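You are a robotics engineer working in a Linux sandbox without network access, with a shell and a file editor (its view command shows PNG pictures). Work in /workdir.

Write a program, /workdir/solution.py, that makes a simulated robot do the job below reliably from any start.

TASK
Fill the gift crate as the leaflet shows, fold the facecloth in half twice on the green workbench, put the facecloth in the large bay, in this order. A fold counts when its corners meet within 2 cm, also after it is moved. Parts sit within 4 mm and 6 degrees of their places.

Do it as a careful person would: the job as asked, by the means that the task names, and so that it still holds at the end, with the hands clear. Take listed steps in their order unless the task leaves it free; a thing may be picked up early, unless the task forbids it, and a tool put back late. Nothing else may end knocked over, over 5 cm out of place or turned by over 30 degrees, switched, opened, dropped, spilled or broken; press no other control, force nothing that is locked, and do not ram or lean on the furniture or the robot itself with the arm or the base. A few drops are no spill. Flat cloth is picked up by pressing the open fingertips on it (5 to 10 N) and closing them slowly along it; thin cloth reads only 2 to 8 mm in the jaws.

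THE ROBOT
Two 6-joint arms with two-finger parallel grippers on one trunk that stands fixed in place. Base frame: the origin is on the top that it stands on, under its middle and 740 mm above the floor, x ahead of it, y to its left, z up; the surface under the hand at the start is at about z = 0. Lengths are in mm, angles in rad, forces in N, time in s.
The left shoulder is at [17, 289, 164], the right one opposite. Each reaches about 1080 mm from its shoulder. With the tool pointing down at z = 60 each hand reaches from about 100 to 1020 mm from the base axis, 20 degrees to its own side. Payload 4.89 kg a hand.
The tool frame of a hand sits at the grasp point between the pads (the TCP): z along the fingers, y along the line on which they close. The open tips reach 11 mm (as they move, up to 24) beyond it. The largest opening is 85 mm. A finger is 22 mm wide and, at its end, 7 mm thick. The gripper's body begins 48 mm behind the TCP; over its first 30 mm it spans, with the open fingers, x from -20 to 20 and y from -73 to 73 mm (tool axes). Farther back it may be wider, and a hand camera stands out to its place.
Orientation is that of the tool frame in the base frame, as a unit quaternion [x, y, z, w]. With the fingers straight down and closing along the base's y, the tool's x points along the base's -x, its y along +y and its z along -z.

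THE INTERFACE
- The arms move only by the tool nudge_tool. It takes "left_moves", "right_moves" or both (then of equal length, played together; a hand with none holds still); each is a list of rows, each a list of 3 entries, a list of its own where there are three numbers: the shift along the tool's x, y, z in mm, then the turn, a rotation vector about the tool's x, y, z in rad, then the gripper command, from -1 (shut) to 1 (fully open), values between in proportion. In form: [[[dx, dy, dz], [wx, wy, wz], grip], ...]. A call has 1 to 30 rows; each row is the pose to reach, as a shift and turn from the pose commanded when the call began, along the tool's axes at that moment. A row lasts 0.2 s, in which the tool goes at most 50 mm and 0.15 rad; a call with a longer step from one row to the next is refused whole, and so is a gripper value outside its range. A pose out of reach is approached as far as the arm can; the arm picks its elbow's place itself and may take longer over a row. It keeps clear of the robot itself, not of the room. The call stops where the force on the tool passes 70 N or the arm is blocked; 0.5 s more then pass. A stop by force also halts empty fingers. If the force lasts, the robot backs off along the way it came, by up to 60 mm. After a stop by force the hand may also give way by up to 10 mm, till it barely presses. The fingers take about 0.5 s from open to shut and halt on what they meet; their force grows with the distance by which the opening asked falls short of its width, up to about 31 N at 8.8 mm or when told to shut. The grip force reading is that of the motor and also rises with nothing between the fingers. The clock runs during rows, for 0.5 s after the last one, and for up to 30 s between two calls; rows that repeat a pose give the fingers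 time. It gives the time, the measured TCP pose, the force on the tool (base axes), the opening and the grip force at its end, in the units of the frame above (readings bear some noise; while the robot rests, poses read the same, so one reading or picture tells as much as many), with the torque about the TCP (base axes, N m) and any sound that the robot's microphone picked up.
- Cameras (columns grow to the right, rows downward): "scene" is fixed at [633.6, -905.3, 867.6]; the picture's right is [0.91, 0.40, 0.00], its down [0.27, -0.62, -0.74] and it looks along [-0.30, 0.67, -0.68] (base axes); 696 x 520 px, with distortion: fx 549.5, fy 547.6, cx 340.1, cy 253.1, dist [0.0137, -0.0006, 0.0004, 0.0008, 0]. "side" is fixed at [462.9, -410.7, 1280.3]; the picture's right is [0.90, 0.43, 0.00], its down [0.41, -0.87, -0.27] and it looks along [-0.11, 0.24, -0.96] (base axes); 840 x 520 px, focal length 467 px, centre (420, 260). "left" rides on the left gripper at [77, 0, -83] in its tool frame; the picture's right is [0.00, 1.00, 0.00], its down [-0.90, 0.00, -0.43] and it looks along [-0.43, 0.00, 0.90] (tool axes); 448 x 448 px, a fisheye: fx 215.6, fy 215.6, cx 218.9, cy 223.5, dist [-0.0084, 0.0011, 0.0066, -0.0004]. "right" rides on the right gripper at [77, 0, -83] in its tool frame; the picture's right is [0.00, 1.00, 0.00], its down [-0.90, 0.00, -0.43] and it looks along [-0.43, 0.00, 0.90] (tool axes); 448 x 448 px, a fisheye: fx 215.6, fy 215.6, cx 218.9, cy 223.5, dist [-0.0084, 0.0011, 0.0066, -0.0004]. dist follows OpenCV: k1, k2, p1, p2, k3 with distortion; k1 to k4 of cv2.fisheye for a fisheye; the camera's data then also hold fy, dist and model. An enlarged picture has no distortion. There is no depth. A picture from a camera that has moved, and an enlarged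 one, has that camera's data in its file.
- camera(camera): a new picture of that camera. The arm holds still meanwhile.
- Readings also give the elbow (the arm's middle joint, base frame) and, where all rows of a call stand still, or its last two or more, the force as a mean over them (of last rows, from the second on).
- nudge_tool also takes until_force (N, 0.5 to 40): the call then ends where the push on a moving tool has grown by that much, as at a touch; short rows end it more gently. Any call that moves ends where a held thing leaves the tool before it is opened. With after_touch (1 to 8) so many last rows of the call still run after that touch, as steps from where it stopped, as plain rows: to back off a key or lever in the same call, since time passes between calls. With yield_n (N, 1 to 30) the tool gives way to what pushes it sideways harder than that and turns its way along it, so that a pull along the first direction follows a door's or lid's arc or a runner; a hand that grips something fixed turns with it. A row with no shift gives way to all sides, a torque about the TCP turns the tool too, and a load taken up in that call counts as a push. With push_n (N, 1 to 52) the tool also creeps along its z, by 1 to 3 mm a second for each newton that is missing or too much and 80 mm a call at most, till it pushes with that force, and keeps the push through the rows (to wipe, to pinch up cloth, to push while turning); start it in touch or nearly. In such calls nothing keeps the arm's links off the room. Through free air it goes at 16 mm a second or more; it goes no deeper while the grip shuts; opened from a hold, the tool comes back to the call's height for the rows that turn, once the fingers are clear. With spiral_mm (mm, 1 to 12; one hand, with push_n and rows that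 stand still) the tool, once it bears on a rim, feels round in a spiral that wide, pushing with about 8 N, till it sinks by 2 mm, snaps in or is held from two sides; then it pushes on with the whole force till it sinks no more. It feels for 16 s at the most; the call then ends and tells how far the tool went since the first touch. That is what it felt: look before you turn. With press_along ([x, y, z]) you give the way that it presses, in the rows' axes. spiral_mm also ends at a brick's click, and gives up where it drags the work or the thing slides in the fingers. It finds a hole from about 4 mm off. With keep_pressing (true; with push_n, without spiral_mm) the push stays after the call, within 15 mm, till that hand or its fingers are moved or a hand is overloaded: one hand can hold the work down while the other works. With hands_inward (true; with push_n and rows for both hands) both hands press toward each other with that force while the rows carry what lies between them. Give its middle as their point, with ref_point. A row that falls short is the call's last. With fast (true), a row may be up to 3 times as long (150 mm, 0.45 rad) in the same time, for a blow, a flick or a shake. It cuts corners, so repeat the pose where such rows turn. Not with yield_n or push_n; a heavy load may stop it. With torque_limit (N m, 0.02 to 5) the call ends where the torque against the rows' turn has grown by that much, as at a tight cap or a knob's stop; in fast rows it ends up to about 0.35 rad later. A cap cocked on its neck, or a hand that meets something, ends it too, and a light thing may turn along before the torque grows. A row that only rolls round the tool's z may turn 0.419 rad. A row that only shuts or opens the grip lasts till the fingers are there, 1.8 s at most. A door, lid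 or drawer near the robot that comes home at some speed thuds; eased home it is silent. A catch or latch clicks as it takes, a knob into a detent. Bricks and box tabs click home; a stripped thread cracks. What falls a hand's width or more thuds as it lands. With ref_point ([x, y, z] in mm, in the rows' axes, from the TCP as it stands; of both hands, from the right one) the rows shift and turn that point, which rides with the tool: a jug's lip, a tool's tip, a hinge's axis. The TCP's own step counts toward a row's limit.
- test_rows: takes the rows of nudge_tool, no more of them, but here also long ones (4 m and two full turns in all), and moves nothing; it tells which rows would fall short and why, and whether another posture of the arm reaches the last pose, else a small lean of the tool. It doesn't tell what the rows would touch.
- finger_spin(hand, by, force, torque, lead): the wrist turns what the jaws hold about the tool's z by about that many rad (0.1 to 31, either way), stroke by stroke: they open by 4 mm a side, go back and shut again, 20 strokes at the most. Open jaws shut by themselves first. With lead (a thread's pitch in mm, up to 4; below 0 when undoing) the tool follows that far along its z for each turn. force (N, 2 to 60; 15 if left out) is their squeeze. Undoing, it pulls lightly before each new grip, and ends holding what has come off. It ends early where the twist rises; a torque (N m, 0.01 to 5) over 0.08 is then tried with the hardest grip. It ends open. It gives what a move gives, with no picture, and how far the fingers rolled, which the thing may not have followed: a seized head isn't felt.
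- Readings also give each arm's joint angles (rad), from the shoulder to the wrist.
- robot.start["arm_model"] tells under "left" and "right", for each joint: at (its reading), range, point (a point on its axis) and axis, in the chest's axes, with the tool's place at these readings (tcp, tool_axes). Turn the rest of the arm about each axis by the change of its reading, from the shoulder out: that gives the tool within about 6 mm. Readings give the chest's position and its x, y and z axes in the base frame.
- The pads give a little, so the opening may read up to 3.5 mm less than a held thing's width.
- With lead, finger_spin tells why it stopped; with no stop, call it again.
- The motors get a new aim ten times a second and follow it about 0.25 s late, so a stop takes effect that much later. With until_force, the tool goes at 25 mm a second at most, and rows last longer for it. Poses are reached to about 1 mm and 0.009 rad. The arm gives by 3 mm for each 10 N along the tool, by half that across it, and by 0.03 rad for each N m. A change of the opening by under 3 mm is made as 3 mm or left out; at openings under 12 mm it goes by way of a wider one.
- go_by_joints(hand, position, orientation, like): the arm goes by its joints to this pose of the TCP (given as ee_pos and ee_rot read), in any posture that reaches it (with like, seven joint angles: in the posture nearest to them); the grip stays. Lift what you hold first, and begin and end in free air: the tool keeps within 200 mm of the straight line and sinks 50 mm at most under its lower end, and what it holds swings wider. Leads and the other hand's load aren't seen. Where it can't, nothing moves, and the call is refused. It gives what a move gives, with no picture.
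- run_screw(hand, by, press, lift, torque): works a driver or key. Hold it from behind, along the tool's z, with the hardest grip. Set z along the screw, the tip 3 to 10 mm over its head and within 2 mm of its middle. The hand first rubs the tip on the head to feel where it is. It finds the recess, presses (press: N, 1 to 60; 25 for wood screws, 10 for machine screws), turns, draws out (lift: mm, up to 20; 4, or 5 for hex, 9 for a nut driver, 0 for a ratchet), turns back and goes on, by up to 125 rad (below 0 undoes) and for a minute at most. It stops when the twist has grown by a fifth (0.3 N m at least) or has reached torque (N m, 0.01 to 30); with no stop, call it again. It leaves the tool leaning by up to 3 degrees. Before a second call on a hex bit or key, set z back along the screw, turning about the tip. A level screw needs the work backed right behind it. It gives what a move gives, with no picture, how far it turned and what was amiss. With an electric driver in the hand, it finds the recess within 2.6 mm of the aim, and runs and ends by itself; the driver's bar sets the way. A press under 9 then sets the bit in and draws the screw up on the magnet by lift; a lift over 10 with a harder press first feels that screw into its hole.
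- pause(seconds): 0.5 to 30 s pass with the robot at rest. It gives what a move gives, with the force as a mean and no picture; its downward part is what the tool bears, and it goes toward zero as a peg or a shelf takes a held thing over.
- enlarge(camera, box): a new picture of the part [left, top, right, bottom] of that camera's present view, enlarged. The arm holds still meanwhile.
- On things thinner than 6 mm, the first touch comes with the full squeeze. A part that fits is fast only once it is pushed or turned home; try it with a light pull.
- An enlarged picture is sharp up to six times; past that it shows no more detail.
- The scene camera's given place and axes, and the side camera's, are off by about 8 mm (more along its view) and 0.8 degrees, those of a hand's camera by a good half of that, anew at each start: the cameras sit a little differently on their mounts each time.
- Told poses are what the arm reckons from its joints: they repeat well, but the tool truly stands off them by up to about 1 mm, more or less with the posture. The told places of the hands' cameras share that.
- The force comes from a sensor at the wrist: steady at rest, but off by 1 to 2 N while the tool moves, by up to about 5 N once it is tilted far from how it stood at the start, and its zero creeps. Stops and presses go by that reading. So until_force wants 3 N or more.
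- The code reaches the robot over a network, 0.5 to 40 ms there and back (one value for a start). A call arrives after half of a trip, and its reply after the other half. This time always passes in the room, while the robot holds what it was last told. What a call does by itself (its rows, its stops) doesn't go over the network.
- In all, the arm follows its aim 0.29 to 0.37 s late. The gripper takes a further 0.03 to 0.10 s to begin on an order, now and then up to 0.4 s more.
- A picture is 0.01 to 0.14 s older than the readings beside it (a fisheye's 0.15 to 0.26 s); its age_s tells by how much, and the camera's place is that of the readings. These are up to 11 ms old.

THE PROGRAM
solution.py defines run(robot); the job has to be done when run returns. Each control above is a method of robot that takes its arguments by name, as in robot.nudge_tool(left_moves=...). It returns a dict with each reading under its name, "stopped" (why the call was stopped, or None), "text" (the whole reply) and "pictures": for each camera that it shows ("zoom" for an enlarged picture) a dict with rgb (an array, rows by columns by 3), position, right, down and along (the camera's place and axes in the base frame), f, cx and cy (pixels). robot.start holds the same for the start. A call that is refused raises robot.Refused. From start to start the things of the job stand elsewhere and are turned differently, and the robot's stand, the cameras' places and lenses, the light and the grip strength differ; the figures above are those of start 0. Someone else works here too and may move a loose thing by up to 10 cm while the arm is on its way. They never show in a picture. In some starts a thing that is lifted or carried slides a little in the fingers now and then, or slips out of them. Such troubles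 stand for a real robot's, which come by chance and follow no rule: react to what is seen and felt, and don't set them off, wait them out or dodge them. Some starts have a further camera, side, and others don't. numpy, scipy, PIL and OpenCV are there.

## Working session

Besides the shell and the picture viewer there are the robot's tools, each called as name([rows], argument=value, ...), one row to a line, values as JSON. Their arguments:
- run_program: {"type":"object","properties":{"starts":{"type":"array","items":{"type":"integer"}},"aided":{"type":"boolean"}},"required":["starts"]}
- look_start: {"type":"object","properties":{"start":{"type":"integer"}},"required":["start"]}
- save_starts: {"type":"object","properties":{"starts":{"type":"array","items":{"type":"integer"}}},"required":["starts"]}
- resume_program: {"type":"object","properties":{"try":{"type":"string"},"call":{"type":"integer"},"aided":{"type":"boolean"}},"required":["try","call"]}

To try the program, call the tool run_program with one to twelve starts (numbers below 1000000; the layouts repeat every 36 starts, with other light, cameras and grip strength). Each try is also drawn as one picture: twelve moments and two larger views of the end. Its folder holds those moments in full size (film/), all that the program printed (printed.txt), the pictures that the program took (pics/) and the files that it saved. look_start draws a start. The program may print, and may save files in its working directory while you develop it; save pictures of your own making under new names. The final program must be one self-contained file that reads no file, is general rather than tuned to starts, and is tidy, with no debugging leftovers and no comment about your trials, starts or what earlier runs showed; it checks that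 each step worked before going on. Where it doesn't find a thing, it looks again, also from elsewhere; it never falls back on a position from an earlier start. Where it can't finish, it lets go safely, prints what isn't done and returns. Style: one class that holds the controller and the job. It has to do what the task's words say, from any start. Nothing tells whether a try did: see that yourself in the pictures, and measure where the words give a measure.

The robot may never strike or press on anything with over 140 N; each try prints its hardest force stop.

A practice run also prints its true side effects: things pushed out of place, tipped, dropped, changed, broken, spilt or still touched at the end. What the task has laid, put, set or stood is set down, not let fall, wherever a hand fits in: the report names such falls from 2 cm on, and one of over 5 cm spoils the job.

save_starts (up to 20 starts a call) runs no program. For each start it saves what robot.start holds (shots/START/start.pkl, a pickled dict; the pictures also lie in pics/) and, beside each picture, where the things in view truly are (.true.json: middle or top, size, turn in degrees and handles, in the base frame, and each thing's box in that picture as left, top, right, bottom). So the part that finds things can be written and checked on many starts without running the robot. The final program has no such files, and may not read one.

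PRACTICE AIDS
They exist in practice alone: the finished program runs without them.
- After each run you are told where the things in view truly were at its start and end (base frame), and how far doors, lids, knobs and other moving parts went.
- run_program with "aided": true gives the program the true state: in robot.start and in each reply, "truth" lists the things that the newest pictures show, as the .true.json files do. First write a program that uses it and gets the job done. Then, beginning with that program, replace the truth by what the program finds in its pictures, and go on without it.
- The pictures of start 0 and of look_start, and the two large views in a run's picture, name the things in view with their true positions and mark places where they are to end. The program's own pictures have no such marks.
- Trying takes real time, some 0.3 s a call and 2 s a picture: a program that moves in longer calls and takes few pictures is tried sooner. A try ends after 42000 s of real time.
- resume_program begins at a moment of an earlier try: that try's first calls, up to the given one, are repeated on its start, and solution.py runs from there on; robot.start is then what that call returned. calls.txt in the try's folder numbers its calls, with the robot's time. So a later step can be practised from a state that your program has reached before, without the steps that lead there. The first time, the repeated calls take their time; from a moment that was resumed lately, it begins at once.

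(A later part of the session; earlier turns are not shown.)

```bash
cd /workdir; sed -n 1,345p parts/40_cloth.py
```

```text
    # ------------------------------------------------------------------ seeing the cloth

    def find_cloth(self):
        """The middle of the cloth, searched for from one place after another."""
        for eye in ((480.0, 330.0), (560.0, 150.0), (420.0, 520.0), (520.0, -80.0)):
            self.travel("left", self.over("left", eye, 540.0, 0.0, 0.3), gap=FULL_GAP)
            view = self.look("left")
            self.widen_bench(view)
            for pixels in self.blobs(view, "pink", 7000.0, 150000.0):
                return self.on_level(view, pixels.mean(axis=0), 10.0) * [1.0, 1.0, 0.0]
        raise RuntimeError("the facecloth was not found")

    def cloth_outline(self, view, level):
        """The outline of the cloth on a level, anticlockwise in steps of 2 mm; None unless the view shows all of it."""
        pink = cv2.resize(self.shade(view, "pink"), None, fx=2, fy=2, interpolation=cv2.INTER_LINEAR) > 0.5
        contours = cv2.findContours(cv2.morphologyEx(pink.astype(np.uint8), cv2.MORPH_OPEN, np.ones((3, 3))),
                                    cv2.RETR_EXTERNAL, cv2.CHAIN_APPROX_NONE)[0]
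        if not contours:
            return None
        outline = self.on_level(view, (max(contours, key=cv2.contourArea)[:, 0] - 0.5) / 2, level)
        area = cv2.contourArea(outline[:, :2].astype(np.float32), True)
        if abs(area) < 7000.0 or not self.visible(view, outline).all():
            return None
        outline = ndimage.gaussian_filter1d(outline[::int(np.sign(area))], 1.5, axis=0, mode="wrap") * [1.0, 1.0, 0.0]
        closed = np.r_[outline, outline[:1]]
        run = np.r_[0.0, np.cumsum(np.linalg.norm(np.diff(closed, axis=0), axis=1))]
        return np.stack([np.interp(np.arange(0.0, run[-1], 2.0), run, column) for column in closed.T], axis=1)

    def see_cloth(self, half=230.0, level=4.0):
        """Look at the cloth from above and give its outline."""
        self.park("right")
        for _ in range(4):
            middle = self.find_cloth() if self.cloth is None else self.cloth
            eyes = [middle + [x, 0.0, z] for z in (500.0, 440.0) for x in (0.0, -60.0, 60.0, -120.0)]
            views = self.look_from("left", eyes, self.patch(middle, half, half), 0.0)
            outline = self.cloth_outline(views[0], level) if views else None
            self.cloth = None if outline is None else (outline.min(axis=0) + outline.max(axis=0)) / 2
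            if outline is not None and np.linalg.norm(self.cloth - middle) < 70.0:
                return outline
            half = 270.0
        raise RuntimeError("the facecloth cannot be made out")

    def tip(self, outline, index):
        """An outline at one of its places: the lines to both sides, and how much it looks like a corner of the cloth."""
        sides, crookedness = {}, 0.0
        for sense in (1, -1):
            points = outline[(index + sense * np.arange(3, 24)) % len(outline)]
            way = np.linalg.svd(points - points.mean(axis=0), full_matrices=False)[2][0]
            sides[sense] = way * np.sign(way @ (points[-1] - points[0]))
            crookedness += np.std(points @ np.cross(UP, way))
        angle = (self.bearing(sides[-1]) - self.bearing(sides[1])) % (2 * np.pi)
        return {"index": index, "point": outline[index], "sides": sides, "angle": angle,
                "merit": -abs(angle - np.pi / 2) - 0.3 * crookedness}

    @staticmethod
    def inner_angles(outline):
        angles = 0.0
        for steps in (6, 14):
            ahead, behind = np.roll(outline, -steps, axis=0) - outline, np.roll(outline, steps, axis=0) - outline
            angles = angles + (np.arctan2(behind[:, 1], behind[:, 0]) - np.arctan2(ahead[:, 1], ahead[:, 0])) % (2 * np.pi) / 2
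        return angles

    def cloth_tips(self, outline):
        """The pointed places of an outline, the likeliest corner first."""
        angles = self.inner_angles(outline)
        indices = np.flatnonzero((angles == ndimage.minimum_filter1d(angles, 21, mode="wrap")) & (angles < 2.45))
        return sorted((self.tip(outline, index) for index in indices), key=lambda tip: -tip["merit"])

    def neighbours(self, outline):
        """Pairs of places that may be the two ends of one edge, the likeliest first; the outline runs from the one to the other.

        A hem that lies free is as long as the cloth is wide, and has no notch where other folds come over it.
        """
        tips, pairs, notches = self.cloth_tips(outline), [], np.maximum(self.inner_angles(outline) - np.pi - 0.2, 0.0)
        ends = list(itertools.permutations(tips, 2))
        ends += [(tip, self.tip(outline, (tip["index"] + sense * 125) % len(outline)))[::sense] for tip in tips[:2] for sense in (1, -1)]
        for first, second in ends:
            steps = np.arange(1 + (second["index"] - first["index"]) % len(outline))
            if 130.0 < np.linalg.norm(second["point"] - first["point"]) < CLOTH_SIDE + 25.0:
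                worse, better = sorted((first["merit"], second["merit"]))
                pairs.append((0.7 * worse + 1.5 * better - abs(2.0 * len(steps) - CLOTH_SIDE) / 70.0
                              - 2.0 * notches[(first["index"] + steps) % len(outline)].max(), first, second))
        return [pair[1:] for pair in sorted(pairs, key=lambda pair: -pair[0])]

    @staticmethod
    def share(outline):
        """How much of the spread cloth's area an outline covers."""
        return cv2.contourArea(outline[:, :2].astype(np.float32)) / CLOTH_SIDE**2

    @staticmethod
    def rectangle(outline):
        """The places where an outline comes nearest to the corners of its bounding rectangle, and how well it fills that."""
        points = outline[:, :2].astype(np.float32)
        frame = cv2.minAreaRect(points)
        indices = np.sort(cdist(cv2.boxPoints(frame), points).argmin(axis=1))
        return outline[indices], cv2.contourArea(points) / np.prod(frame[1])

    # ------------------------------------------------------------------ handling the cloth with both hands

    def pinch_place(self, tip, sense, inset):
        """Where the fingers pinch near a tip, and the way along the held edge, which leaves the tip in this sense."""
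        along = tip["sides"][sense]
        inward = self.turn(UP * sense * np.arctan2(inset, PINCH_ASIDE) * min(tip["angle"] / (np.pi / 2), 1.0)) @ along
        return tip["point"] + np.hypot(PINCH_ASIDE, inset) * inward, along

    def pinch_pose(self, hand, place, along, lean, tilt, flip=0):
        """The pose with the shut fingertips at a place, closing across a way, leant and then tilted."""
        axes = self.turn([*tilt, 0.0]) @ self.axes(self.at(place, None, self.bearing(along) + flip * np.pi, lean))
        return self.pose_of(hand, place - self.tip_reach(0.0) * axes[:, 2], axes)

    def cloth_room(self, hand, pose):
        return self.clearance(hand, pose, PINCH_GAP - 8.0, pinching=True)

    def leans(self, hand, place, along, free):
        """The leans that a hand may take: to pinch, or where its tilt is not free, only such as keep its fingertips level."""
        leans = [np.zeros(2)] + [self.lean_to(along, angle) for angle in (0.15, -0.15, 0.3, -0.3, 0.45, -0.45, 0.6, -0.6)]
        if free and place[2] > 50.0:
            leans += [self.lean_to(place - self.base(hand), angle) for angle in (0.15, 0.3, 0.45, 0.6)]
        if free and place[2] > 0.0:
            leans += [lean + self.lean_to(np.cross(UP, along), tilt) for lean in leans[:7] for tilt in (0.25, -0.25)]
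        return leans

    def stance(self, places, flips):
        """Poses of the hands for these places, ways and tilts, leant as little as will do; None if no lean helps."""
        options = [[(lean @ lean, hand, self.pinch_pose(hand, place, along, lean, tilt, flips[hand]), {}) for lean in self.leans(hand, place, along, not tilt.any())]
                   for hand, (place, along, tilt) in places.items()]
        for choice in sorted(itertools.product(*options), key=lambda choice: sum(option[0] for option in choice)):
            for _, hand, pose, known in choice:
                if not known:
                    known.update(clear=self.cloth_room(hand, pose) > 5.0, arm=self.arm_spheres(hand, pose, PINCH_GAP))
            if all(option[3]["clear"] for option in choice) and (len(choice) < 2 or self.spheres_apart(choice[0][3]["arm"], choice[1][3]["arm"]) > 32.0):
                return {hand: pose for _, hand, pose, _ in choice}
        return None

    def stances(self, stations, flips):
        """The stances at a row of stations; None unless they and the ways between them are clear."""
        found = []
        for places in stations:
            found.append(self.stance(places, flips))
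            if found[-1] is None:
                return None
        for before, after in zip(found, found[1:]):
            if any(abs(after[hand][5] - pose[5]) > np.pi for hand, pose in before.items()):
                return None
            for share in (0.25, 0.5, 0.75):
                poses = {hand: pose + share * (after[hand] - pose) for hand, pose in before.items()}
                if (min(self.cloth_room(hand, pose) for hand, pose in poses.items()) < 2.0
                        or (len(poses) > 1 and self.arms_apart(poses, PINCH_GAP) < 24.0)):
                    return None
        return found

    def edge(self, corners):
        """The edge from one corner to the next, as its middle and heading; ahead of it, to its left, lies the cloth."""
        return np.r_[(corners[0][:2] + corners[1][:2]) / 2, self.bearing(corners[1] - corners[0])]

    def by_edge(self, edge, along=0.0, ahead=0.0, height=0.0):
        return np.r_[edge[:2], height] + along * self.heading(edge[2]) + ahead * self.heading(edge[2] + np.pi / 2)

    def moved_edge(self, edge, along=0.0, ahead=0.0, turn=0.0):
        return np.r_[self.by_edge(edge, along, ahead)[:2], edge[2] + turn]

    def blend(self, first, second, share):
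        return first + share * (np.r_[second[:2], self.wrap(second[2], first[2])] - first)

    def station(self, offsets, edge, ahead, height, tilt=0.0):
        """The places of hands at these offsets along an edge, so far ahead of it and above it, with the fingertips swung ahead by the tilts."""
        return {hand: (self.by_edge(edge, offset, ahead, height), -np.copysign(1.0, offset) * self.heading(edge[2]),
                       self.lean_to(self.heading(edge[2] + np.pi / 2), angle))
                for (hand, offset), angle in zip(offsets.items(), np.broadcast_to(tilt, len(offsets)))}

    def plan_lead(self, stations, holding=False):
        """Stances for a row of stations, with the hands turned as they hold the cloth or else so that they lean least; None if there are none."""
        plans = filter(None, (self.stances(stations, dict(zip(HANDS, flips))) for flips in itertools.product((0, 1), repeat=2)))
        plans = [plan for plan in plans if not holding or all(abs(pose[5] - self.pose(hand)[5]) < 1.5 for hand, pose in plan[0].items())]
        return min(plans, default=None, key=lambda plan: sum(np.linalg.norm(pose[3:5]) for stance in plan for pose in stance.values()))

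    def in_reach(self, stances):
        """Whether the robot itself finds that its hands can go through these stances from where they stand."""
        moves = {}
        for hand in stances[0]:
            place, axes = self.tool(hand)
            moves[hand + "_moves"] = [self.row(hand, axes.T @ (stance[hand][:3] - place), Rotation.from_matrix(axes.T @ self.axes(stance[hand])).as_rotvec())
                                      for stance in stances]
        try:
            return "every row is in reach" in self.robot.test_rows(**moves)["text"]
        except self.robot.Refused:
            return False

    def begin_lead(self, plans, gap):
        """Bring the open hands over the start of the first of these plans that the robot can follow, and give that plan."""
        for plan in itertools.islice(plans, 6):
            self.come_over(plan["stances"][1], gap)
            if self.in_reach(plan["stances"]):
                return plan
        raise RuntimeError("the hands cannot take the facecloth where it lies")

    def course(self, hand, stations, lean, flip):
        """One hand's poses at a row of stations with one lean throughout, and its arm all along the way; None unless that is clear."""
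        poses = [self.pinch_pose(hand, place, along, self.lean_to(along, lean), tilt, flip) for place, along, tilt in (places[hand] for places in stations)]
        way = poses[::-1] + [pose + share * (after - pose) for pose, after in zip(poses, poses[1:]) for share in (1 / 3, 2 / 3)]
        if np.abs(np.diff(poses, axis=0)[:, 5]).max() > np.pi or not all(self.cloth_room(hand, pose) > 4.0 for pose in way):
            return None
        return {"hand": hand, "lean": lean, "poses": poses, "arms": [self.arm_spheres(hand, pose, PINCH_GAP) for pose in way]}

    def steady_leads(self, stations):
        """Rows of stances for a row of stations in which each hand keeps its lean, the least leant first."""
        options = []
        for hand in list(stations[0])[::-1]:
            courses = (self.course(hand, stations, lean, flip) for lean in (0.0, 0.15, -0.15, 0.3, -0.3, 0.45, -0.45, 0.6, -0.6) for flip in (0, 1))
            options.insert(0, list(filter(None, courses)))
            if not options[0]:
                return
        for choice in sorted(itertools.product(*options), key=lambda choice: sum(course["lean"]**2 for course in choice)):
            if len(choice) < 2 or all(self.spheres_apart(*arms) > 26.0 for arms in zip(choice[0]["arms"], choice[1]["arms"])):
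                yield [{course["hand"]: course["poses"][number] for course in choice} for number in range(len(stations))]

    def station_room(self, places):
        """The room of both arms at a station, with the leans that suit best."""
        options = []
        for hand, (place, along, tilt) in places.items():
            poses = {lean: self.pinch_pose(hand, place, along, self.lean_to(along, lean), tilt) for lean in (0.0, 0.2, 0.45)}
            options.append([(self.clearance(hand, pose, PINCH_GAP), lean, self.arm_spheres(hand, pose, PINCH_GAP)) for lean, pose in poses.items()])
        return max(min(left[0], right[0], self.spheres_apart(left[2], right[2]) - 25.0) - 10.0 * (left[1] + right[1])
                   if min(left[0], right[0]) > -50.0 else -100.0 for left, right in itertools.product(*options))

    def bench_free(self, line, depth):
        """How much bare bench lies around cloth of this depth that is laid ahead of a line."""
        others = np.r_[self.obstacles["crate"][::3], self.obstacles["leaflet"][:29], self.obstacles["leaflet"][28:260:29], self.rings([(0.0, 110.0)]) + self.base("left")]
        half, axes, middle = np.array([CLOTH_SIDE / 2, depth / 2]), self.turn(UP * line[2]), self.by_edge(line, 0.0, depth / 2)
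        return min(self.bench_room(middle + self.patch(0.0, *half) @ axes.T), (np.abs((others - middle) @ axes)[:, :2] - half).max(axis=1).min())

    def lane_station(self, lane, width, along, height):
        """Both hands across a lane, the right one near its edge."""
        return self.station({"left": width, "right": -0.0}, self.moved_edge(lane, along, PINCH_ASIDE, np.pi / 2), 0.0, height)

    def choose_lane(self):
        """The line on the left of the crate beside which the cloth can lie flat with the most room for both arms."""
        options = []
        for x, angle in itertools.product(np.arange(380.0, 560.0, 20.0), (0.0, -0.2, -0.4, -0.6, -0.8)):
            lanes = [np.array([x, self.things["crate"]["place"][1] + y, angle]) for y in np.arange(130.0, 340.0, 5.0)]
            for lane in [lane for lane in lanes if self.bench_free(lane, CLOTH_SIDE) > 15.0][:10:3]:
                room = 20.0
                for along, height in ((135.0, 0.0), (-115.0, 0.0), (175.0, 280.0), (-115.0, 90.0)):
                    room = min(room, self.station_room(self.lane_station(lane, CLOTH_SIDE - 2 * PINCH_ASIDE, along, height))) if room > -15.0 else room
                free = min(self.bench_free(lane, CLOTH_SIDE), 55.0)
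                options.append((room + 0.5 * free - np.linalg.norm(lane[:2] - self.base("right")[:2]) / 40.0, lane))
        if not options:
            raise RuntimeError("there is no room on the bench to fold the facecloth")
        return max(options, key=lambda option: option[0])[1]

    def strip_fits(self, hem):
        """Whether the hands can finish the first fold and make the second with the lower hem on this line."""
        return any(self.second_folds(self.ahead_of(hem, CLOTH_SIDE, 143.0))) and bool(self.plan_lead(self.return_path(hem)))

    def strip_lines(self):
        """Lines on the left of the crate along which the hems can lie after the first fold, the roomiest first."""
        options = []
        for x, angle in itertools.product(np.arange(320.0, 520.0, 20.0), (0.0, -0.2, -0.4, -0.6, -0.8)):
            lines = [np.array([x, self.things["crate"]["place"][1] + y, angle]) for y in np.arange(130.0, 340.0, 5.0)]
            for line in [line for line in lines if self.bench_free(line, CLOTH_SIDE / 2) > 26.0][:7:3]:
                stations = [self.station({"left": 50.0, "right": -50.0}, self.moved_edge(line, along, CLOTH_SIDE / 4, np.pi / 2), 0.0, height, P["tilt2"])
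                            for along, height in ((CLOTH_SIDE / 2 - 11.0, 0.0), (-CLOTH_SIDE / 2, 50.0))]
                room = min(self.station_room(places) for places in stations + self.return_path(line)[-2:-1])
                free = min(self.bench_free(line, CLOTH_SIDE / 2), 45.0)
                options.append((min(room, 40.0) + free - np.linalg.norm(line[:2] - self.base("right")[:2]) / 40.0, line))
        for _, line in sorted(options, key=lambda option: -option[0])[:16]:
            if all(self.strip_fits(self.moved_edge(line, *off)) for off in ((0.0, -8.0), (-10.0, 0.0), (10.0, 0.0), (0.0, 8.0))):
                yield line

    def make_room_to_fold(self):
        """Choose where to fold. If the leaflet would be in the way there, it is slid to the right, just past the foot of that arm."""
        spots = [np.array([self.base("right")[0] + 178.0, self.leaflet_home[1] - aside, 0.0]) for aside in (110.0, 180.0, 50.0, 240.0)]
        for spot in [self.leaflet_home] + spots:
            if not self.leaflet_is_at(spot):
                leaflet, way = self.things["leaflet"], self.leaflet_way(spot)
                self.note_leaflet(spot)
                enough = way and len(list(itertools.islice(self.strip_lines(), 3))) == 3
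                self.note("leaflet", leaflet)
                if not enough or not self.slide_leaflet(spot):
                    continue
            self.strips = list(itertools.islice(self.strip_lines(), 4))
            if len(self.strips) > 2:
                break
        self.strips = self.strips or list(itertools.islice(self.strip_lines(), 4))
        if not self.strips:
            raise RuntimeError("there is no room on the bench to fold the facecloth")
        self.lane = self.choose_lane()

    def lead(self, stances, step=22.0):
        paths = {hand: [self.pose(hand)] for hand in stances[0]}
        for stance, (hand, path) in itertools.product(stances, paths.items()):
            path.append(self.near(stance[hand], path[-1]))
        if not self.drive({hand: path[1:] for hand, path in paths.items()}, step=step):
            raise RuntimeError(f"the arms were stopped: {self.now['stopped']}")

    def carry(self, stances, step=22.0):
        self.lead(stances, step)
        if any(self.opening(hand) < 1.0 for hand in stances[0]):
            raise RuntimeError("the fingers do not hold the facecloth")

    def moved(self, stance, shift):
        return {hand: self.shifted(pose, shift) for hand, pose in stance.items()}

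    def come_over(self, high, gap):
        for hand in high:
            self.travel(hand, high[hand], gap=gap)

    def touch(self, low):
        """Bring the open fingertips down on the cloth."""
        self.lead([self.moved(low, UP * 30.0)], 30.0)
        for hand, pose in low.items():
            self.move(hand, self.near(self.shifted(pose, -UP * 12.0), self.pose(hand)), step=4.0, until_force=4.0)

    def work_jaws(self, hands, gap, still, **options):
        """Open or shut the fingers slowly; the finger on one side stays where it is."""
        moves, first = {hand + "_moves": [] for hand in hands}, dict(self.gap)
        for share, hand in itertools.product(np.arange(-3, 13) / 8, hands):
            self.gap[hand] = first[hand] + (gap - first[hand]) * float(np.clip(share - 0.125, 0.0, 1.0))
            shift = np.sign(self.tool(hand)[1][:, 1] @ still) * (first[hand] - gap) / 2
            moves[hand + "_moves"].append(self.row(hand, (0.0, np.clip(share, 0.0, 1.0) * shift, 0.0)))
        if self.call("nudge_tool", **moves, **options)["stopped"]:
            self.set_gap(hands, gap, rows=2)

    def release_path(self, line, ahead, height, way=1.0):
        """Stops that set a held edge down at a place before a line, and then sweep the flap that was in the fingers onward."""
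        return [(line, ahead + way * onward, height + rise) for onward, rise in ((0.0, 0.0), (14.0, 1.0), (26.0, 14.0), (28.0, 85.0))]

    def lay_down(self, stances):
        """Go through stances that end with those of a release path, and let the cloth go on the way."""
        self.carry(stances[:-3], 12.0)
        self.set_gap(list(stances[0]), RELEASE_GAP, rows=3)
        self.lead(stances[-3:], 12.0)

    def spread_path(self, width, shorter=0.0):
        """Stations that hang the cloth over the far end of the lane and draw it down along that."""
        length = CLOTH_SIDE - PINCH_INSET - PINCH_GAP / 2
        path = ((shorter - 25.0, length + 50.0), (shorter - 20.0, length + 8.0), (0.42 * length + shorter / 2, 0.8 * length), (0.75 * length, 0.52 * length),
                (length - 12.0, 55.0), (length + 10.0, 25.0), (length + 30.0, 50.0), (length + 30.0, 110.0))
        return [self.lane_station(self.lane, width, CLOTH_SIDE / 2 + 6.0 - along, height) for along, height in path]

    def spread_plans(self, pairs, inset, tilt):
        """Plans to lift the cloth by the edge between a pair of tips and to hang it over the lane, from where it can be drawn down."""
        wide = CLOTH_SIDE - 2 * PINCH_ASIDE
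        for (first, second), crossed in itertools.product(pairs, (1, -1)):
```

```bash
cd /workdir; sed -n 345,700p parts/40_cloth.py
```

```text
        for (first, second), crossed in itertools.product(pairs, (1, -1)):
            places = (self.pinch_place(first, 1, inset), self.pinch_place(second, -1, inset))
            width = np.linalg.norm(places[0][0] - places[1][0])
            across = crossed * (places[1][0] - places[0][0]) @ self.heading(self.lane[2] + np.pi / 2) / width
            grips = dict(zip(HANDS[::-crossed], places))
            inward = np.cross(UP, places[1][0] - places[0][0])
            start = [{hand: (grips[hand][0] + UP * height, grips[hand][1], self.lean_to(inward, tilt)) for hand in HANDS} for height in (0.0, 90.0)]
            for along, shorter in ((0.0, 0.0), (70.0, 50.0)) if across > -0.5 and self.plan_lead(start) else ():
                hanging = [self.lane_station(self.lane, apart, along, wide + 30.0) for apart in (width, wide)]
                stances = self.plan_lead(start + hanging + self.spread_path(wide, shorter))
                if stances:
                    yield {"stances": stances, "along": along, "width": width, "inward": inward}
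                    break

    def spread(self, pairs, peel):
        """Lift the cloth by an edge, pull that straight and draw the cloth down in the lane.

        A pinch takes all layers. To peel, one fingertip rests on the uppermost layer while the other pushes its edge up against it.
        """
        plan = self.begin_lead(self.spread_plans(pairs, *((P["reach1"] - PINCH_GAP / 2, P["peel"]) if peel else (PINCH_INSET, 0.0))), PINCH_GAP)
        self.touch(plan["stances"][0])
        if peel:
            self.work_jaws(HANDS, 0.0, plan["inward"], push_n=P["push1"])
        else:
            self.set_gap(HANDS, 0.0, rows=5, push_n=7.0)
        self.carry(plan["stances"][1:2])
        self.carry(plan["stances"][2:3])
        across, pose, wide = self.heading(self.lane[2] + np.pi / 2), self.pose("left"), CLOTH_SIDE - 2 * PINCH_ASIDE
        self.move("left", self.shifted(pose, (wide + 45.0 - plan["width"]) * across), step=5.0, until_force=4.0)
        width = plan["width"] + (self.pose("left") - pose)[:3] @ across - 6.0
        hanging = [self.lane_station(self.lane, width, plan["along"], wide + 30.0)]
        plans = (self.plan_lead(hanging + self.spread_path(width, shorter), holding=True) for shorter in (0.0, 30.0, 60.0, 100.0))
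        stances = next((stances for stances in plans if stances and self.in_reach(stances)), None)
        if stances is None:
            raise RuntimeError("the hands cannot draw the facecloth down")
        self.lead(stances[:-2])
        self.set_gap(HANDS, PINCH_GAP, rows=2)
        self.lead(stances[-2:])
        self.cloth = self.by_edge(self.lane, 0.0, CLOTH_SIDE / 2)

    def into_lane(self, outline, outward):
        """Ways that draw a tip of the cloth across the lane, for the tip that is farthest out in a direction first; the last takes an edge."""
        middle = self.by_edge(self.lane, 0.0, CLOTH_SIDE / 2)
        starts = [np.r_[tip["point"][:2], self.bearing(tip["sides"][1] + tip["sides"][-1]) - np.pi / 2]
                  for tip in sorted(self.cloth_tips(outline), key=lambda tip: -tip["point"] @ outward)]
        for start, beyond in itertools.product(starts + [self.edge(self.facing(outline, outline.mean(axis=0) - middle))], (140.0, 70.0, 0.0)):
            yield start, self.moved_edge(np.r_[middle[:2], start[2]], 0.0, beyond)

    def tug_plans(self, ways, tilt):
        for start, end in ways:
            rise = 1.0 if self.crate_depth(self.by_edge(start)[None], CRATE_HALF[:2]) > 0.0 else 0.0
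            path = [(start, 12.0, 13.0 * rise), (start, 12.0, 90.0 + 30.0 * rise), (start, 60.0, 85.0 + 60.0 * rise),
                    (self.blend(start, end, 0.6), 0.0, 120.0 + 60.0 * rise), *self.release_path(end, 0.0, 25.0)]
            for stances in itertools.islice(self.steady_leads([self.station({"left": 0.0}, *stop, tilt) for stop in path]), 1):
                yield {"stances": stances, "inward": self.heading(start[2] + np.pi / 2)}

    def tug(self, ways, tilt=0.001):
        """The left hand peels the cloth up at an edge and draws that over the rest to another line; more tilt takes more layers."""
        plan = self.begin_lead(self.tug_plans(ways, tilt), PINCH_GAP)
        self.touch(plan["stances"][0])
        self.work_jaws(["left"], 0.0, plan["inward"], push_n=6.0)
        self.carry(plan["stances"][2:4], 18.0)
        self.lay_down(plan["stances"][4:])
        self.cloth = self.by_edge(self.lane, 0.0, CLOTH_SIDE / 2)

    def let_cloth_go(self):
        """Set the cloth down on the bare bench, wherever the hands have got to with it, and take them off it."""
        poses = {hand: self.pose(hand) for hand in HANDS if self.gap[hand] == 0.0}
        if poses:
            way = self.by_edge(self.lane, 0.0, CLOTH_SIDE / 2) - np.mean(list(poses.values()), axis=0)[:3]
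            for share in (0.0, 0.3, 0.6, 1.0):
                low = {hand: self.at(pose[:3] + share * way, 55.0, pose[5]) for hand, pose in poses.items()}
                if all(self.clearance(hand, pose) > 10.0 for hand, pose in low.items()):
                    break
            self.drive({hand: [self.at(low[hand], max(pose[2], 120.0), pose[5], pose[3:5]), low[hand]] for hand, pose in poses.items()}, step=22.0)
            self.set_gap(list(poses), PINCH_GAP, rows=2)
        for hand in HANDS:
            if self.pose(hand)[2] < 130.0:
                self.move(hand, self.at(self.pose(hand), 150.0, self.pose(hand)[5]), step=25.0)

    def corner_near(self, view, guess, outward, level=4.0):
        """The outermost point of the cloth in a level direction, near a guess; None if no corner is seen there."""
        span = np.arange(-55.0, 56.0)
        points = guess + np.stack(np.broadcast_arrays(span[:, None], span[None, :], level), axis=-1)
        pink = ndimage.binary_opening(self.sample(self.shade(view, "pink"), self.project(view, points)) > 0.5, np.ones((3, 3)))
        if not 0.02 < pink.mean() < 0.75:
            return None
        corner = points[pink][np.argsort(points[pink] @ outward)[-8:]].mean(axis=0) * [1.0, 1.0, 0.0]
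        return corner if np.abs(corner - guess).max() < 50.0 and self.visible(view, corner + self.patch(0.0, 8.0, 8.0)).all() else None

    def top_corner(self, view, corner, ways, level):
        """The corner of the uppermost layer near a corner whose sides run these ways: going outward, the light first drops at its edges."""
        span, offsets, slopes = np.arange(-40.0, 90.0, 0.5), np.arange(-35.0, 45.0, 0.5), np.linspace(-0.3, 0.3, 21)
        points = corner + UP * level + span[:, None, None] * ways[0] + span[None, :, None] * ways[1]
        light = np.log(self.sample(view["rgb"][..., 0].astype(np.float32), self.project(view, points)) + 8.0)
        light[~self.visible(view, points)] = np.nan
        drops = [np.nan_to_num(ndimage.gaussian_filter(image, (1.7, 2.0), order=(1, 0))) for image in (light, light.T)]
        found = np.zeros(2)
        for run in (np.arange(26.0, 50.0), np.arange(8.0, 34.0), np.arange(4.0, 24.0)):
            edges = []
            for drop, begin in zip(drops, found[::-1]):
                lines = np.broadcast_arrays(begin + run, offsets[:, None, None] + slopes[:, None] * (run - run.mean()))
                strengths = np.percentile(self.sample(drop, 2.0 * (np.stack(lines, axis=-1) - span[0])), 35, axis=2)
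                best = strengths.max(axis=1)
                peaks = np.flatnonzero((best == ndimage.maximum_filter1d(best, 9)) & (best > 0.016))
                if not len(peaks):
                    return None
                edges.append(offsets[peaks[-1]] - slopes[strengths[peaks[-1]].argmax()] * min(run.mean(), 400.0 / run.mean()))
            found = np.array(edges)
        return corner + found @ ways

    def see_corner(self, corners, number, level):
        """A corner of the folded cloth from close above: that of its uppermost layer, and then those that stand out farthest."""
        corner, ways = corners[number], np.array([self.unit(corners[(number + step) % 4] - corners[number]) for step in (1, -1)])
        eyes = [corner + inward * ways.sum(axis=0) + UP * height for height in (225.0, 275.0) for inward in (0.0, 25.0, -25.0)]
        for view in self.look_from("left", eyes, self.patch(corner + 10.0 * ways.sum(axis=0), 75.0, 75.0), 0.0):
            found = [self.top_corner(view, corner, ways, 1.5 * level + 3.0)]
            found += [self.corner_near(view, corner, -self.heading(angle)[:2] @ ways, level) for angle in (0.4, np.pi / 4, np.pi / 2 - 0.4)]
            if all(point is not None for point in found):
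                return np.array(found)
        self.cloth = None
        raise RuntimeError("the facecloth does not lie as it did")

    def see_ends(self, hands, ends, level, within):
        """The ends of an edge of the cloth, as these hands see them near where they are expected; one that is hidden goes by the other."""
        edge, shifts = self.edge(ends), []
        for hand, end, sign in zip(hands, ends, (-1.0, 1.0)):
            found = self.corner_near(self.look(hand, end, 60.0), end, self.by_edge(edge, sign, -1.0) - self.by_edge(edge), level)
            shifts.append(None if found is None or np.linalg.norm(found - end) > within else found - end)
        self.report("ends", ends, shifts)
        seen = [shift for shift in shifts if shift is not None]
        if not seen:
            self.cloth = None
            raise RuntimeError("the facecloth does not lie as it did")
        return ends + [seen[0] if shift is None else shift for shift in shifts]

    def ahead_of(self, line, width, depth):
        """The corners of cloth that lies ahead of a line, from the edge on that line on."""
        return np.array([self.by_edge(line, along * width / 2, ahead * depth) for along, ahead in ((-1, 0), (1, 0), (1, 1), (-1, 1))])

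    def free_hem(self, outline):
        """The ends of the far hem, if the cloth is spread and that hem lies free; else None."""
        if self.share(outline) > 0.64:
            for first, second in itertools.permutations([tip for tip in self.cloth_tips(outline) if tip["merit"] > -0.45], 2):
                hem, run = second["point"] - first["point"], 2.0 * ((second["index"] - first["index"]) % len(outline))
                if CLOTH_SIDE - 15.0 < np.linalg.norm(hem) and run < CLOTH_SIDE + 16.0 and self.unit(hem) @ self.heading(self.lane[2] + np.pi / 2) > 0.85:
                    return np.array([first["point"], second["point"]])
        return None

    def hem_stations(self, stops, slack=0.0):
        half = (CLOTH_SIDE - slack) / 2 - P["aside1"] - 1.0
        return [self.station({"left": -half, "right": half}, *stop) for stop in stops]

    def return_path(self, hem):
        """Stations that bring the held hem back onto the lower one, a little towards its near end: in the second fold it lies inside, and gains."""
        line = self.moved_edge(hem, -P["shift"])
        return self.hem_stations([(line, 115.0, 88.0), (line, P["flap1"] + 20.0, 50.0), *self.release_path(line, P["flap1"], P["high1"], -1.0)], P["slack"])

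    def return_stances(self, ends):
        stances = self.plan_lead(self.return_path(self.edge(ends)), holding=True)
        if stances is None:
            raise RuntimeError("the hands cannot lay the hem down")
        return stances

    def landing_path(self, line):
        """Stations that lay the lower half of the hanging cloth down from a line."""
        hanging = CLOTH_SIDE - P["reach1"] - 5.0
        return self.hem_stations([(line, ahead, hanging + rise) for ahead, rise in ((-8.0, 50.0), (-10.0, 6.0), (90.0, -38.0), (140.0, -95.0), (145.0, -145.0))])

    def first_folds(self, ends):
        """Plans to lift the cloth by the hem between these ends, lay its lower half down from a line and bring the hem back to that."""
        start, reach, half = self.edge(ends[::-1]), P["gap1"] / 2 - P["reach1"], np.linalg.norm(ends[1] - ends[0]) / 2 - P["aside1"]
        for line in self.strips:
            path = [(start, reach, 0.0), (start, reach, 90.0), (self.blend(start, line, 0.33), -10.0, 190.0), (self.blend(start, line, 0.67), -10.0, 270.0)]
            stances = self.plan_lead([self.station({"left": -half, "right": half}, *stop) for stop in path] + self.landing_path(line) + self.return_path(line))
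            if stances:
                yield {"stances": stances, "line": line}

    def land(self, line, stances):
        """Lay the lower half of the hanging cloth down until its hem lies straight, near enough to a line; gives that hem's ends."""
        aim = line
        for _ in range(4):
            self.carry(stances, 18.0)
            ends = self.see_ends(HANDS, self.ahead_of(line, CLOTH_SIDE, 0.0)[:2], 4.0, 48.0)
            if np.linalg.norm(ends[1] - ends[0]) > CLOTH_SIDE - 14.0 and self.strip_fits(self.edge(ends)):
                return ends
            aim = aim + np.clip(line - self.edge(ends), -15.0, 15.0) * [1.0, 1.0, 0.0]
            stances = self.plan_lead(self.landing_path(aim)[2::-2] + self.landing_path(aim)[1:], holding=True) or []
            if not stances:
                break
        raise RuntimeError("the lower hem does not come to lie as it should")

    def first_fold(self, ends):
        """Fold the cloth to a strip; gives the ends of its lower hem."""
        plan = self.begin_lead(self.first_folds(ends), P["gap1"])
        stances = plan["stances"]
        shifts = self.see_ends(HANDS[::-1], ends, 4.0, 16.0) - ends
        self.touch({hand: self.shifted(stances[0][hand], shift) for hand, shift in zip(HANDS[::-1], shifts)})
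        self.work_jaws(HANDS, 0.0, self.heading(self.edge(ends)[2] + np.pi / 2), push_n=P["push1"])
        self.carry(stances[1:2])
        self.carry(stances[2:5])
        lower = self.land(plan["line"], stances[5:9])
        self.carry(self.return_stances(lower)[:2], 14.0)
        lower = self.see_ends(HANDS, lower, 4.0, 14.0)
        self.lay_down(self.return_stances(lower)[1:])
        self.cloth = self.by_edge(self.edge(lower), 0.0, CLOTH_SIDE / 4)
        return lower

    def second_folds(self, corners):
        """Plans to lead the far end of the strip in an arc onto its near end. Its hems run from the first corner to the second."""
        width = np.linalg.norm(corners[2] + corners[3] - corners[0] - corners[1]) / 2
        goal, start = (self.moved_edge(np.r_[end[:2], self.bearing(corners[1] - corners[0]) + np.pi / 2], width / 2) for end in corners[:2])
        offsets, reach, flap = {"left": width / 2 - P["aside3"], "right": P["aside2"] - width / 2}, P["reach2"], P["flap2"]
        path = [(start, reach - P["gap2"] / 2, 0.0), (start, reach - P["gap2"] / 2, 80.0), (start, reach + 20.0, 45.0), (start, 95.0, 88.0), (start, 155.0, 106.0),
                (start, 215.0, 90.0), (goal, -flap - 20.0, 58.0), *self.release_path(goal, -flap, P["high2"])]
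        for stances in itertools.islice(self.steady_leads([self.station(offsets, *stop, P["tilt2"]) for stop in path]), 2):
            yield {"stances": stances}

    def second_fold(self, corners):
        """Fold the strip in half."""
        stances = self.begin_lead(self.second_folds(corners), P["gap2"])["stances"]
        self.see_ends(("right", "left"), corners[1:3], 8.0, 25.0)
        self.touch(stances[0])
        self.work_jaws(HANDS, 0.0, corners[0] - corners[1], push_n=P["push2"])
        self.carry(stances[2:4], 16.0)
        self.carry(stances[4:7], 16.0)
        self.lay_down(stances[7:])
        self.cloth = (3.0 * (corners[0] + corners[3]) + corners[1] + corners[2]) / 8.0

    def facing(self, outline, way):
        """The corners of the cloth, beginning with those of the edge that faces a way."""
        corners = self.rectangle(outline)[0]
        return np.roll(corners, -np.argmax((corners + np.roll(corners, -1, axis=0)) @ way), axis=0)

    def as_tips(self, first, second):
        """The ends of a straight edge as a pair of tips."""
        along = self.unit(second - first)
        return tuple({"point": point, "sides": {1: along, -1: -along}, "angle": np.pi / 2} for point in (first, second))

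    def fold_twice(self, hem, allowed):
        """Make both folds and give the corners of the folded cloth, those of the second crease first.

        Where the cloth's own corners lie farther apart than allowed, or will after the second fold, it is spread again, which gives None.
        """
        lower = self.first_fold(hem)
        along = self.unit(lower[1] - lower[0])
        ahead = np.cross(UP, along)
        outline = self.see_cloth(level=8.0)
        corners = self.facing(outline, -ahead)
        seen = np.array([self.see_corner(corners, number, 8.0) for number in (0, 1)])
        upper = seen[:, 0]
        apart = max(np.linalg.norm(upper - lower - [np.zeros(3), -INNER_GAIN * along], axis=1))
        strayed = max(cdist(points, [points[0], end]).min(axis=1).max() for points, end in zip(seen, lower))
        self.report("strip", lower, upper, apart, strayed)
        if self.share(outline) < 0.465 or not self.accept("strip", max(apart, 1.5 * strayed), allowed):
            self.spread([self.as_tips(*upper)], peel=True)
            return None
        self.second_fold(np.r_[lower + np.outer((upper - lower) @ ahead / 2, ahead), corners[2:]])
        corners = self.facing(self.see_cloth(level=15.0), along)
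        seen = self.see_corner(corners, 3, 15.0)
        points = np.r_[seen, lower[:1], upper[:1]]
        self.report("packet", points, cdist(points, points).max())
        if not self.accept("packet", cdist(points, points).max(), allowed + 8.0):
            tail = self.edge([corners[2], seen[0]])
            self.tug([(self.moved_edge(tail, aside), self.moved_edge(tail, aside, CLOTH_SIDE - 20.0)) for aside in (0.0, -25.0, 25.0)], 0.12)
            self.spread([self.as_tips(*self.facing(self.see_cloth(level=8.0), -ahead)[:2])], peel=True)
            return None
        return corners

    def accept(self, stage, apart, allowed):
        return apart <= allowed

    def fold_cloth(self):
        """Spread the cloth until a hem lies free, and fold it twice. Gives the corners of the folded cloth, those of the second crease first."""
        allowed, failures, doubled = 16.5, 0, -1
        for attempt in range(36):
            try:
                outline = self.see_cloth()
                hem = None if failures else self.free_hem(outline)
                on_crate = self.crate_depth(outline, CRATE_HALF[:2]).max() > 10.0
                doubled = max(doubled + 1, 2 * (self.rectangle(outline)[1] > 0.88)) if self.share(outline) < 0.6 else 0
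                if hem is not None:
                    corners = self.fold_twice(hem, allowed)
                    if corners is not None:
                        return corners
                    allowed += 0.75 if allowed < 20.0 else 3.0
                elif failures % 3 == 2 or on_crate:
                    self.tug(self.into_lane(outline, self.heading(2.4 * attempt * (not on_crate) - np.pi / 2)))
                else:
                    pairs = self.neighbours(outline)[:5]
                    skipped = max(doubled - 2, 0) % 3
                    self.spread(pairs[skipped:] + pairs[:skipped], peel=doubled > 1)
                failures = 0
            except RuntimeError as trouble:
                print("Trying again:", trouble)
                failures += 1
                self.let_cloth_go()
        raise RuntimeError("the facecloth could not be folded neatly")

    def put_away_plans(self, corners):
        """Plans to take the folded cloth by the crease between its first two corners and trail it over the left wall into the large bay."""
        crate, start = self.things["crate"], self.moved_edge(self.edge(corners), 0.0, P["reach3"])
        wall = np.r_[self.placed(crate, [LARGE_BAY[0], CRATE_HALF[1], 0.0])[:2], self.bearing(crate["axes"][:, 0])]
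        entry, open_place = self.moved_edge(wall, 0.0, 65.0), self.moved_edge(start, 0.0, -P["gap3"] / 2)
        path = [(open_place, 0.0, 0.0), (open_place, 0.0, 90.0), (start, -8.0, 28.0), (self.blend(start, entry, 0.5), 0.0, 30.0), (entry, 0.0, 36.0),
                (wall, 30.0, 64.0), (wall, -20.0, 66.0), (wall, -65.0, 52.0), (wall, -105.0, 36.0),
                (wall, -145.0, CRATE_FLOOR + 23.0), (wall, -152.0, CRATE_FLOOR + 37.0), (wall, -152.0, 120.0)]
        for hand in HANDS:
            stations = [self.station({hand: 0.0}, *stop, P["tilt3"]) for stop in path]
            yield from ({"stances": stances} for stances in itertools.islice(self.steady_leads(stations), 3))

    def put_away(self, corners):
        """The inner fingertip holds the folded cloth down while the outer one turns its crease up against it; then it is trailed into the bay."""
        stances = self.begin_lead(self.put_away_plans(corners), P["gap3"])["stances"]
        hand, = stances[0]
        self.see_ends((hand, hand), corners[:2], 15.0, 16.0)
        self.touch(stances[0])
        self.work_jaws([hand], 0.0, self.heading(self.edge(corners)[2] + np.pi / 2), push_n=P["push3"])
        self.carry(stances[2:5], 14.0)
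        self.carry(stances[5:9], 12.0)
        self.carry(stances[9:10], 12.0)
        self.set_gap(hand, 44.0, rows=3)
        self.lead(stances[10:], 16.0)
        self.cloth = self.placed(self.things["crate"], [LARGE_BAY[0], 0.0, 0.0]) * [1.0, 1.0, 0.0]

    def crate_depth(self, points, half, middle=0.0):
        """How far points lie inside a rectangle in the crate."""
        crate = self.things["crate"]
        return (half - np.abs(((points - crate["place"]) @ crate["axes"])[:, :2] - [middle, 0.0])).min(axis=1)

    def place_cloth(self, corners, allowed):
        """Put the folded cloth into the large bay. True if it is then seen there with its corners no farther apart than allowed."""
        for _ in range(3):
            try:
                self.find_crate_again("left")
                self.put_away(corners)
            except RuntimeError as trouble:
                print("Trying again:", trouble)
                self.let_cloth_go()
            outline = self.see_cloth(level=16.0)
            if self.rectangle(outline)[1] < 0.82 or not 0.19 < self.share(outline) < 0.32:
                return False
            if self.crate_depth(outline, LARGE_BAY[1:], LARGE_BAY[0]).min() > -5.0:
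                seen = self.see_corner(self.facing(outline, -self.things["crate"]["axes"][:, 1]), 3, CRATE_FLOOR + 15.0)
                self.report("bay", seen, cdist(seen, seen).max())
                return self.accept("bay", cdist(seen, seen).max(), allowed)
            if self.crate_depth(outline, CRATE_HALF[:2]).max() > 0.0:
                return False
            corners = self.facing(outline, corners[0] - corners[3])
        return False
```

```bash
cd /workdir; cat exp/debug.py exp/f2.py; cat tools/t_d2.py | head -40; ls tools
```

```text
import pickle, builtins, traceback, time, functools
_f = open('log.txt', 'w') if __name__ != 'solution' else None
def fmt(x):
    if isinstance(x, (np.ndarray, float, np.floating)): return np.round(x, 2).tolist()
    if isinstance(x, dict) and 'place' in x and 'kind' in x:
        return '%s@%s z%s yaw%.1f sup%.2f' % (x['kind'], np.round(x['place'], 1).tolist(), np.round(x['axes'][:, 2], 3).tolist(), np.degrees(np.arctan2(x['axes'][1, 0], x['axes'][0, 0])), x['support'])
    if isinstance(x, (list, tuple)) and len(x) < 8: return [fmt(y) for y in x]
    if isinstance(x, (str, int, bool, type(None), np.bool_)): return x
    return '..'
def log(*a): builtins.print(*[fmt(x) for x in a], file=_f, flush=True)
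def print(*a): log('PRINT', *[str(x) for x in a])
class Dbg(Job):
    def __init__(s, robot):
        s.n = 0; s.calls = 0; s.truth = robot.start.get('truth'); s.tag = ''; s.depth = 0; s.stack = []
        super().__init__(robot)
        pickle.dump(robot.start, open('start.pkl', 'wb'))
    @classmethod
    def resume(cls, robot):
        import base64, zlib
        _, STATE, par = min(STATES, key=lambda v: abs(v[0] - robot.start['time_s'])); P.update(par); log('PARAM', str(par))
        s = cls.__new__(cls); s.__dict__.update(pickle.loads(zlib.decompress(base64.b64decode(STATE))))
        s.robot = robot; s.n = 0; s.truth = robot.start.get('truth'); s.tag = ''; s.depth = 0; s.stack = []
        s.now.update(robot.start)
        return s
    def call(s, name, **a):
        r = super().call(name, **a); s.calls += 1
        if r.get('truth'): s.truth = r['truth']
        if r['stopped']: log('  ' * s.depth, 'STOP', s.calls, r['stopped'][r['stopped'].find(':') + 1:][:50], *[x for h in HANDS if h + '_moves' in a for x in (s.pose(h), r[h + '_force'])])
        for l in r['text'].split('\n'):
            if 'reach' in l and name == 'nudge_tool': log('SHORT', s.calls, l[:260], s.pose('left'), s.pose('right'))
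            if 'sound' in l or 'hear' in l or 'thud' in l: log('SOUND', s.calls, l)
        return r
    def th(s, name):
        T = (s.truth['things'] if isinstance(s.truth, dict) else s.truth) or []
        return [t for t in T if name in t['name']]
    def look(s, hand, points=None, margin=0.0):
        v = super().look(hand, points, margin); s.n += 1
        v['id'] = s.n
        pickle.dump(dict(v, truth=s.truth, mount=dict(s.mount), gain=dict(s.gain), call=s.calls, tag=s.tag or '/'.join(s.stack), things=dict(s.things), held={h: s.held[h] and dict(s.held[h]) for h in HANDS}, seated=list(s.seated), now={k: x for k, x in s.now.items() if k not in ('pictures', 'truth')}), open('v%03d.pkl' % s.n, 'wb'))
        return v
    def note(s, name, thing):
        if thing and not (s.stack and s.stack[-1] in ('make_room', 'slide_leaflet')):
            T = sorted(s.th(thing['kind']), key=lambda t: np.linalg.norm(np.array(t['centre']) - thing['place']))[:1]
            log('  ' * s.depth, 'note v%d' % s.n, name, thing, *['TRUE %s yaw %s tilt %s' % (t['centre'], t.get('yaw'), t.get('tilt')) for t in T])
        super().note(name, thing)
    def note_carried(s, hand, thing):
        T = sorted(s.th(thing['kind']), key=lambda t: np.linalg.norm(np.array(t['centre']) - thing['place']))[:1]
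        log('  ' * s.depth, 'carried v%d' % s.n, thing, 'moved', thing['place'] - s.carried(hand)['place'], 'gap', s.opening(hand), *['TRUE %s yaw %s tilt %s' % (t['centre'], t.get('yaw'), t.get('tilt')) for t in T])
        super().note_carried(hand, thing)
    def set_gap(s, hands, gap, rows=1, **o):
        r = super().set_gap(hands, gap, rows, **o)
        if gap > 0 and getattr(s, 'snaps', 0) and rows > 2: s.snap('open')
        if gap == 0: log('  ' * s.depth, 'shut', *[x for h in ([hands] if isinstance(hands, str) else hands) for x in (s.pose(h), s.opening(h), r[h + '_force'])])
        return r
    def show(s, h, *a): log(s.calls, s.now['time_s'], *a, h, s.pose(h), s.now[h + '_force'], s.opening(h), s.now[h + '_grip_force'])
    def save(s):
        pickle.dump({k: ({a: x for a, x in v.items() if a not in ('pictures', 'truth')} if k == 'now' else v) for k, v in s.__dict__.items() if k not in ('robot', 'start', 'n', 'calls', 'truth', 'tag', 'depth', 'stack')}, open('state%03d.pkl' % s.calls, 'wb'))
def traced(name):
    f = getattr(Job, name)
    def g(s, *a, **k):
        log('  ' * s.depth + '>', name, 'call', s.calls, 't', s.now['time_s'], *a, *([s.pose(a[0]), s.now[a[0] + '_torque']] if name in ('lower', 'rub') else [])); s.depth += 1; s.stack.append(name)
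        if s.depth == 1: s.save()
        try:
            r = f(s, *a, **k)
            if r is not None: log('  ' * s.depth + '=', r)
            return r
        finally: s.depth -= 1; s.stack.pop()
    setattr(Dbg, name, g)
for _n in 'overview calibrate measure_leaflet survey make_room slide_leaflet fill pick take hand_over seat lower rub withdraw in_place find_crate_again'.split():
    if hasattr(Job, _n): traced(_n)

class Cl(Dbg):
    k = 0; snaps = False; until = 1e9; folds = 0; packets = 0
    def snap(s, tag):
        if s.snaps:
            for h in HANDS:
                p, A = s.tool(h)
                if p[2] > 130 or s.parked(h): continue
                v = Job.look(s, h, [p + 10 * A[:, 2], p + 70 * A[:, 2]], 45.0); s.k += 1; cv2.imwrite('hand%02d_%s%s.jpg' % (s.k, h[0], tag), v['rgb'][:, :, ::-1])
            s.cl('snap ' + tag)
    def own(s):
        return next((t['own_corners'] for t in s.th('facecloth') if 'own_corners' in t), None)
    def cl(s, tag):
        for t in s.th('facecloth'): log('CLOTH', tag, 'v%d' % s.n, 'call', s.calls, 't', s.now['time_s'], str(np.array(t['own_corners']).astype(int).tolist()).replace(' ', ''), t['lies_open'], t['top_z'])
        for t in s.th('leaflet'):
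            if np.linalg.norm(np.subtract(getattr(s, 'leaf', t['centre']), t['centre'])) > 2: log('LEAFLET MOVED', s.leaf, t['centre'])
            s.leaf = t['centre']
    def lead(s, stances, step=22.0):
        super().lead(stances, step); log('  lead', s.calls, *[x for h in stances[0] for x in (s.pose(h), s.now[h + '_force'], s.opening(h))])
        if s.gap['left'] < 30: s.snap('lead')
    def work_jaws(s, hands, *a, **k):
        super().work_jaws(hands, *a, **k); log('  jaws', s.calls, *[x for h in hands for x in (s.pose(h), s.now[h + '_force'], s.opening(h))])
    def see_cloth(s, *a, **k):
        if s.now['time_s'] > s.until: raise TimeoutError('time')
        o = super().see_cloth(*a, **k); s.cl('see'); Q, fill = s.rectangle(o); log('RECT', Q[:, :2].round(), np.linalg.norm(Q - np.roll(Q, -1, 0), axis=1), fill, s.share(o)); s.save(); return o
    def report(s, kind, *a):
        import json
        log('REPORT', json.dumps(dict(kind=kind, v=s.n, call=s.calls, t=s.now['time_s'], own=s.own(), data=a, P={k: P[k] for k in s.shown}, yaw=s.bearing(s.things['crate']['axes'][:, 0])), default=lambda x: np.round(x, 1).tolist()))
    shown = ()
    def make_room_to_fold(s): super().make_room_to_fold(); log('LANE', s.lane, s.strips); s.leaf = None; del s.leaf
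    def spread(s, pairs, peel): log('STAGE', 'peel' if peel else 'spread', s.calls); super().spread(pairs, peel)
    def tug(s, ways, tilt=0.001): log('STAGE', 'reopen' if tilt > .1 else 'tug', s.calls); super().tug(ways, tilt)
    def first_fold(s, Q): log('STAGE fold1', s.calls); s.folds += 1; return super().first_fold(Q)
    def second_fold(s, Q): log('STAGE fold2', s.calls); s.packets += 1; return super().second_fold(Q)
    def put_away(s, Q): log('STAGE away', s.calls); super().put_away(Q)
    def in_reach(s, st):
        r = super().in_reach(st)
        if not r: log('PRINT out of reach')
        return r

class Ex(Cl):
    shown = ('slack', 'flap1')
    def fill_crate(s):
        try: super().fill_crate(); log('CRATE done', s.now['time_s'])
        except Exception:
            log('CRATE failed', traceback.format_exc()); s.empty_hands()
        s.until = s.now['time_s'] + 900
    def first_fold(s, Q):
        V = [dict(slack=16., flap1=36.), dict(slack=12., flap1=38.), dict(slack=16., flap1=32.)]
        P.update(V[(s.key + s.folds) % 3]); return super().first_fold(Q)
    peels = 0
    def spread(s, pairs, peel):
        if peel: P['peel'] = (-.08, -.17)[(s.key // 2 + s.peels) % 2]; s.peels += 1; log('STAGE', 'Z%d' % (P['peel'] < -.1), s.calls)
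        super().spread(pairs, peel)
    def accept(s, stage, apart, allowed):
        if s.now['time_s'] > s.until - 300: return True
        if stage == 'strip' and s.folds == 1 and s.key % 2: return False
        if stage == 'packet' and s.packets == 1 and s.key % 4 == 0: return False
        return apart <= allowed
def run(robot):
    s = Ex(robot); s.key = int(abs(robot.start['left_ee_pos'][0]) * 10) % 12; log('KEY', s.key)
    try: s.run()
    except Exception: log(traceback.format_exc())
    log('END', s.calls, s.now['time_s'])
from dev import *
def ld(s,ids,run='054'):
    j=job(s%36); V=[pickle.load(open('/workdir/runs/%s_start%d/v%03d.pkl'%(run,s,i),'rb')) for i in ids]; v=V[-1]; j.gain=v['gain']; j.mount=v['mount']; j.seated=v['seated']; j.held=v['held']; j.now.update(v['now'])
    for n,t in v['things'].items(): j.note(n,t)
    for w in V: j.widen_bench(w)
    return j,V
if __name__=='__main__':
    j,V=ld(27,(14,15,16))
    for g in j.divider_guesses(V):
        f=j.fit(g,V,9.); print(g['kind'],g['place'],g['axes'][:,0],'ov %.2f'%j.overlap(g,V),'->',f['place'],'sup %.2f ov %.2f'%(f['support'],j.overlap(f,V)),j.rests(f))
    for s,ids in ((61,(49,50)),(20,(22,23)),(27,(28,29)),(13,(25,26))):
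        j,V=ld(s,ids); c=j.things['crate']['place']
        print(s,[ (v['camera'],(j.eye(v)[0]-c).round(),v['tag'][-10:]) for v in V])
    j,V=ld(20,(23,)); v=V[0]; j.shade(v,'brown'); H=np.dstack(v['hsv'])
    for p in ((232,150),(240,190),(250,230),(258,260),(225,120),(300,380),(200,400)): print(p,H[p[1],p[0]])
    j,V=ld(20,(22,)); v=V[0]; j.shade(v,'brown'); H=np.dstack(v['hsv'])
    for p in ((232,100),(232,250),(200,420),(150,410),(260,400)): print(p,H[p[1],p[0]])
arm.py
build.sh
cl.sh
colours.py
cv.py
dev.py
f1.py
fake.py
fake2.py
k.sh
lanes.sh
last.sh
lay.py
mont.py
off.py
res.py
rp.py
scatter.py
sj.py
sn.py
sum.py
t_al.py
t_c.py
t_c1.py
t_d2.py
t_dims.py
t_div.py
t_f2.py
t_f3.py
t_f4.py
t_f5.py
t_f6.py
t_find.py
t_hit.py
t_k.py
t_k2.py
t_k3.py
t_l12.py
t_lane.py
t_lane2.py
t_leaf.py
t_lying.py
t_m.py
t_m3.py
t_m4.py
t_m5.py
t_map.py
t_pick.py
t_plan.py
t_prof.py
t_r1.py
t_s.py
t_s2.py
t_strip.py
t_tilt.py
t_top.py
t_top2.py
t_way.py
t_x.py
t_y.py
t_y2.py
t_z.py
truth.py
var.py
vs.py
vv.py
```

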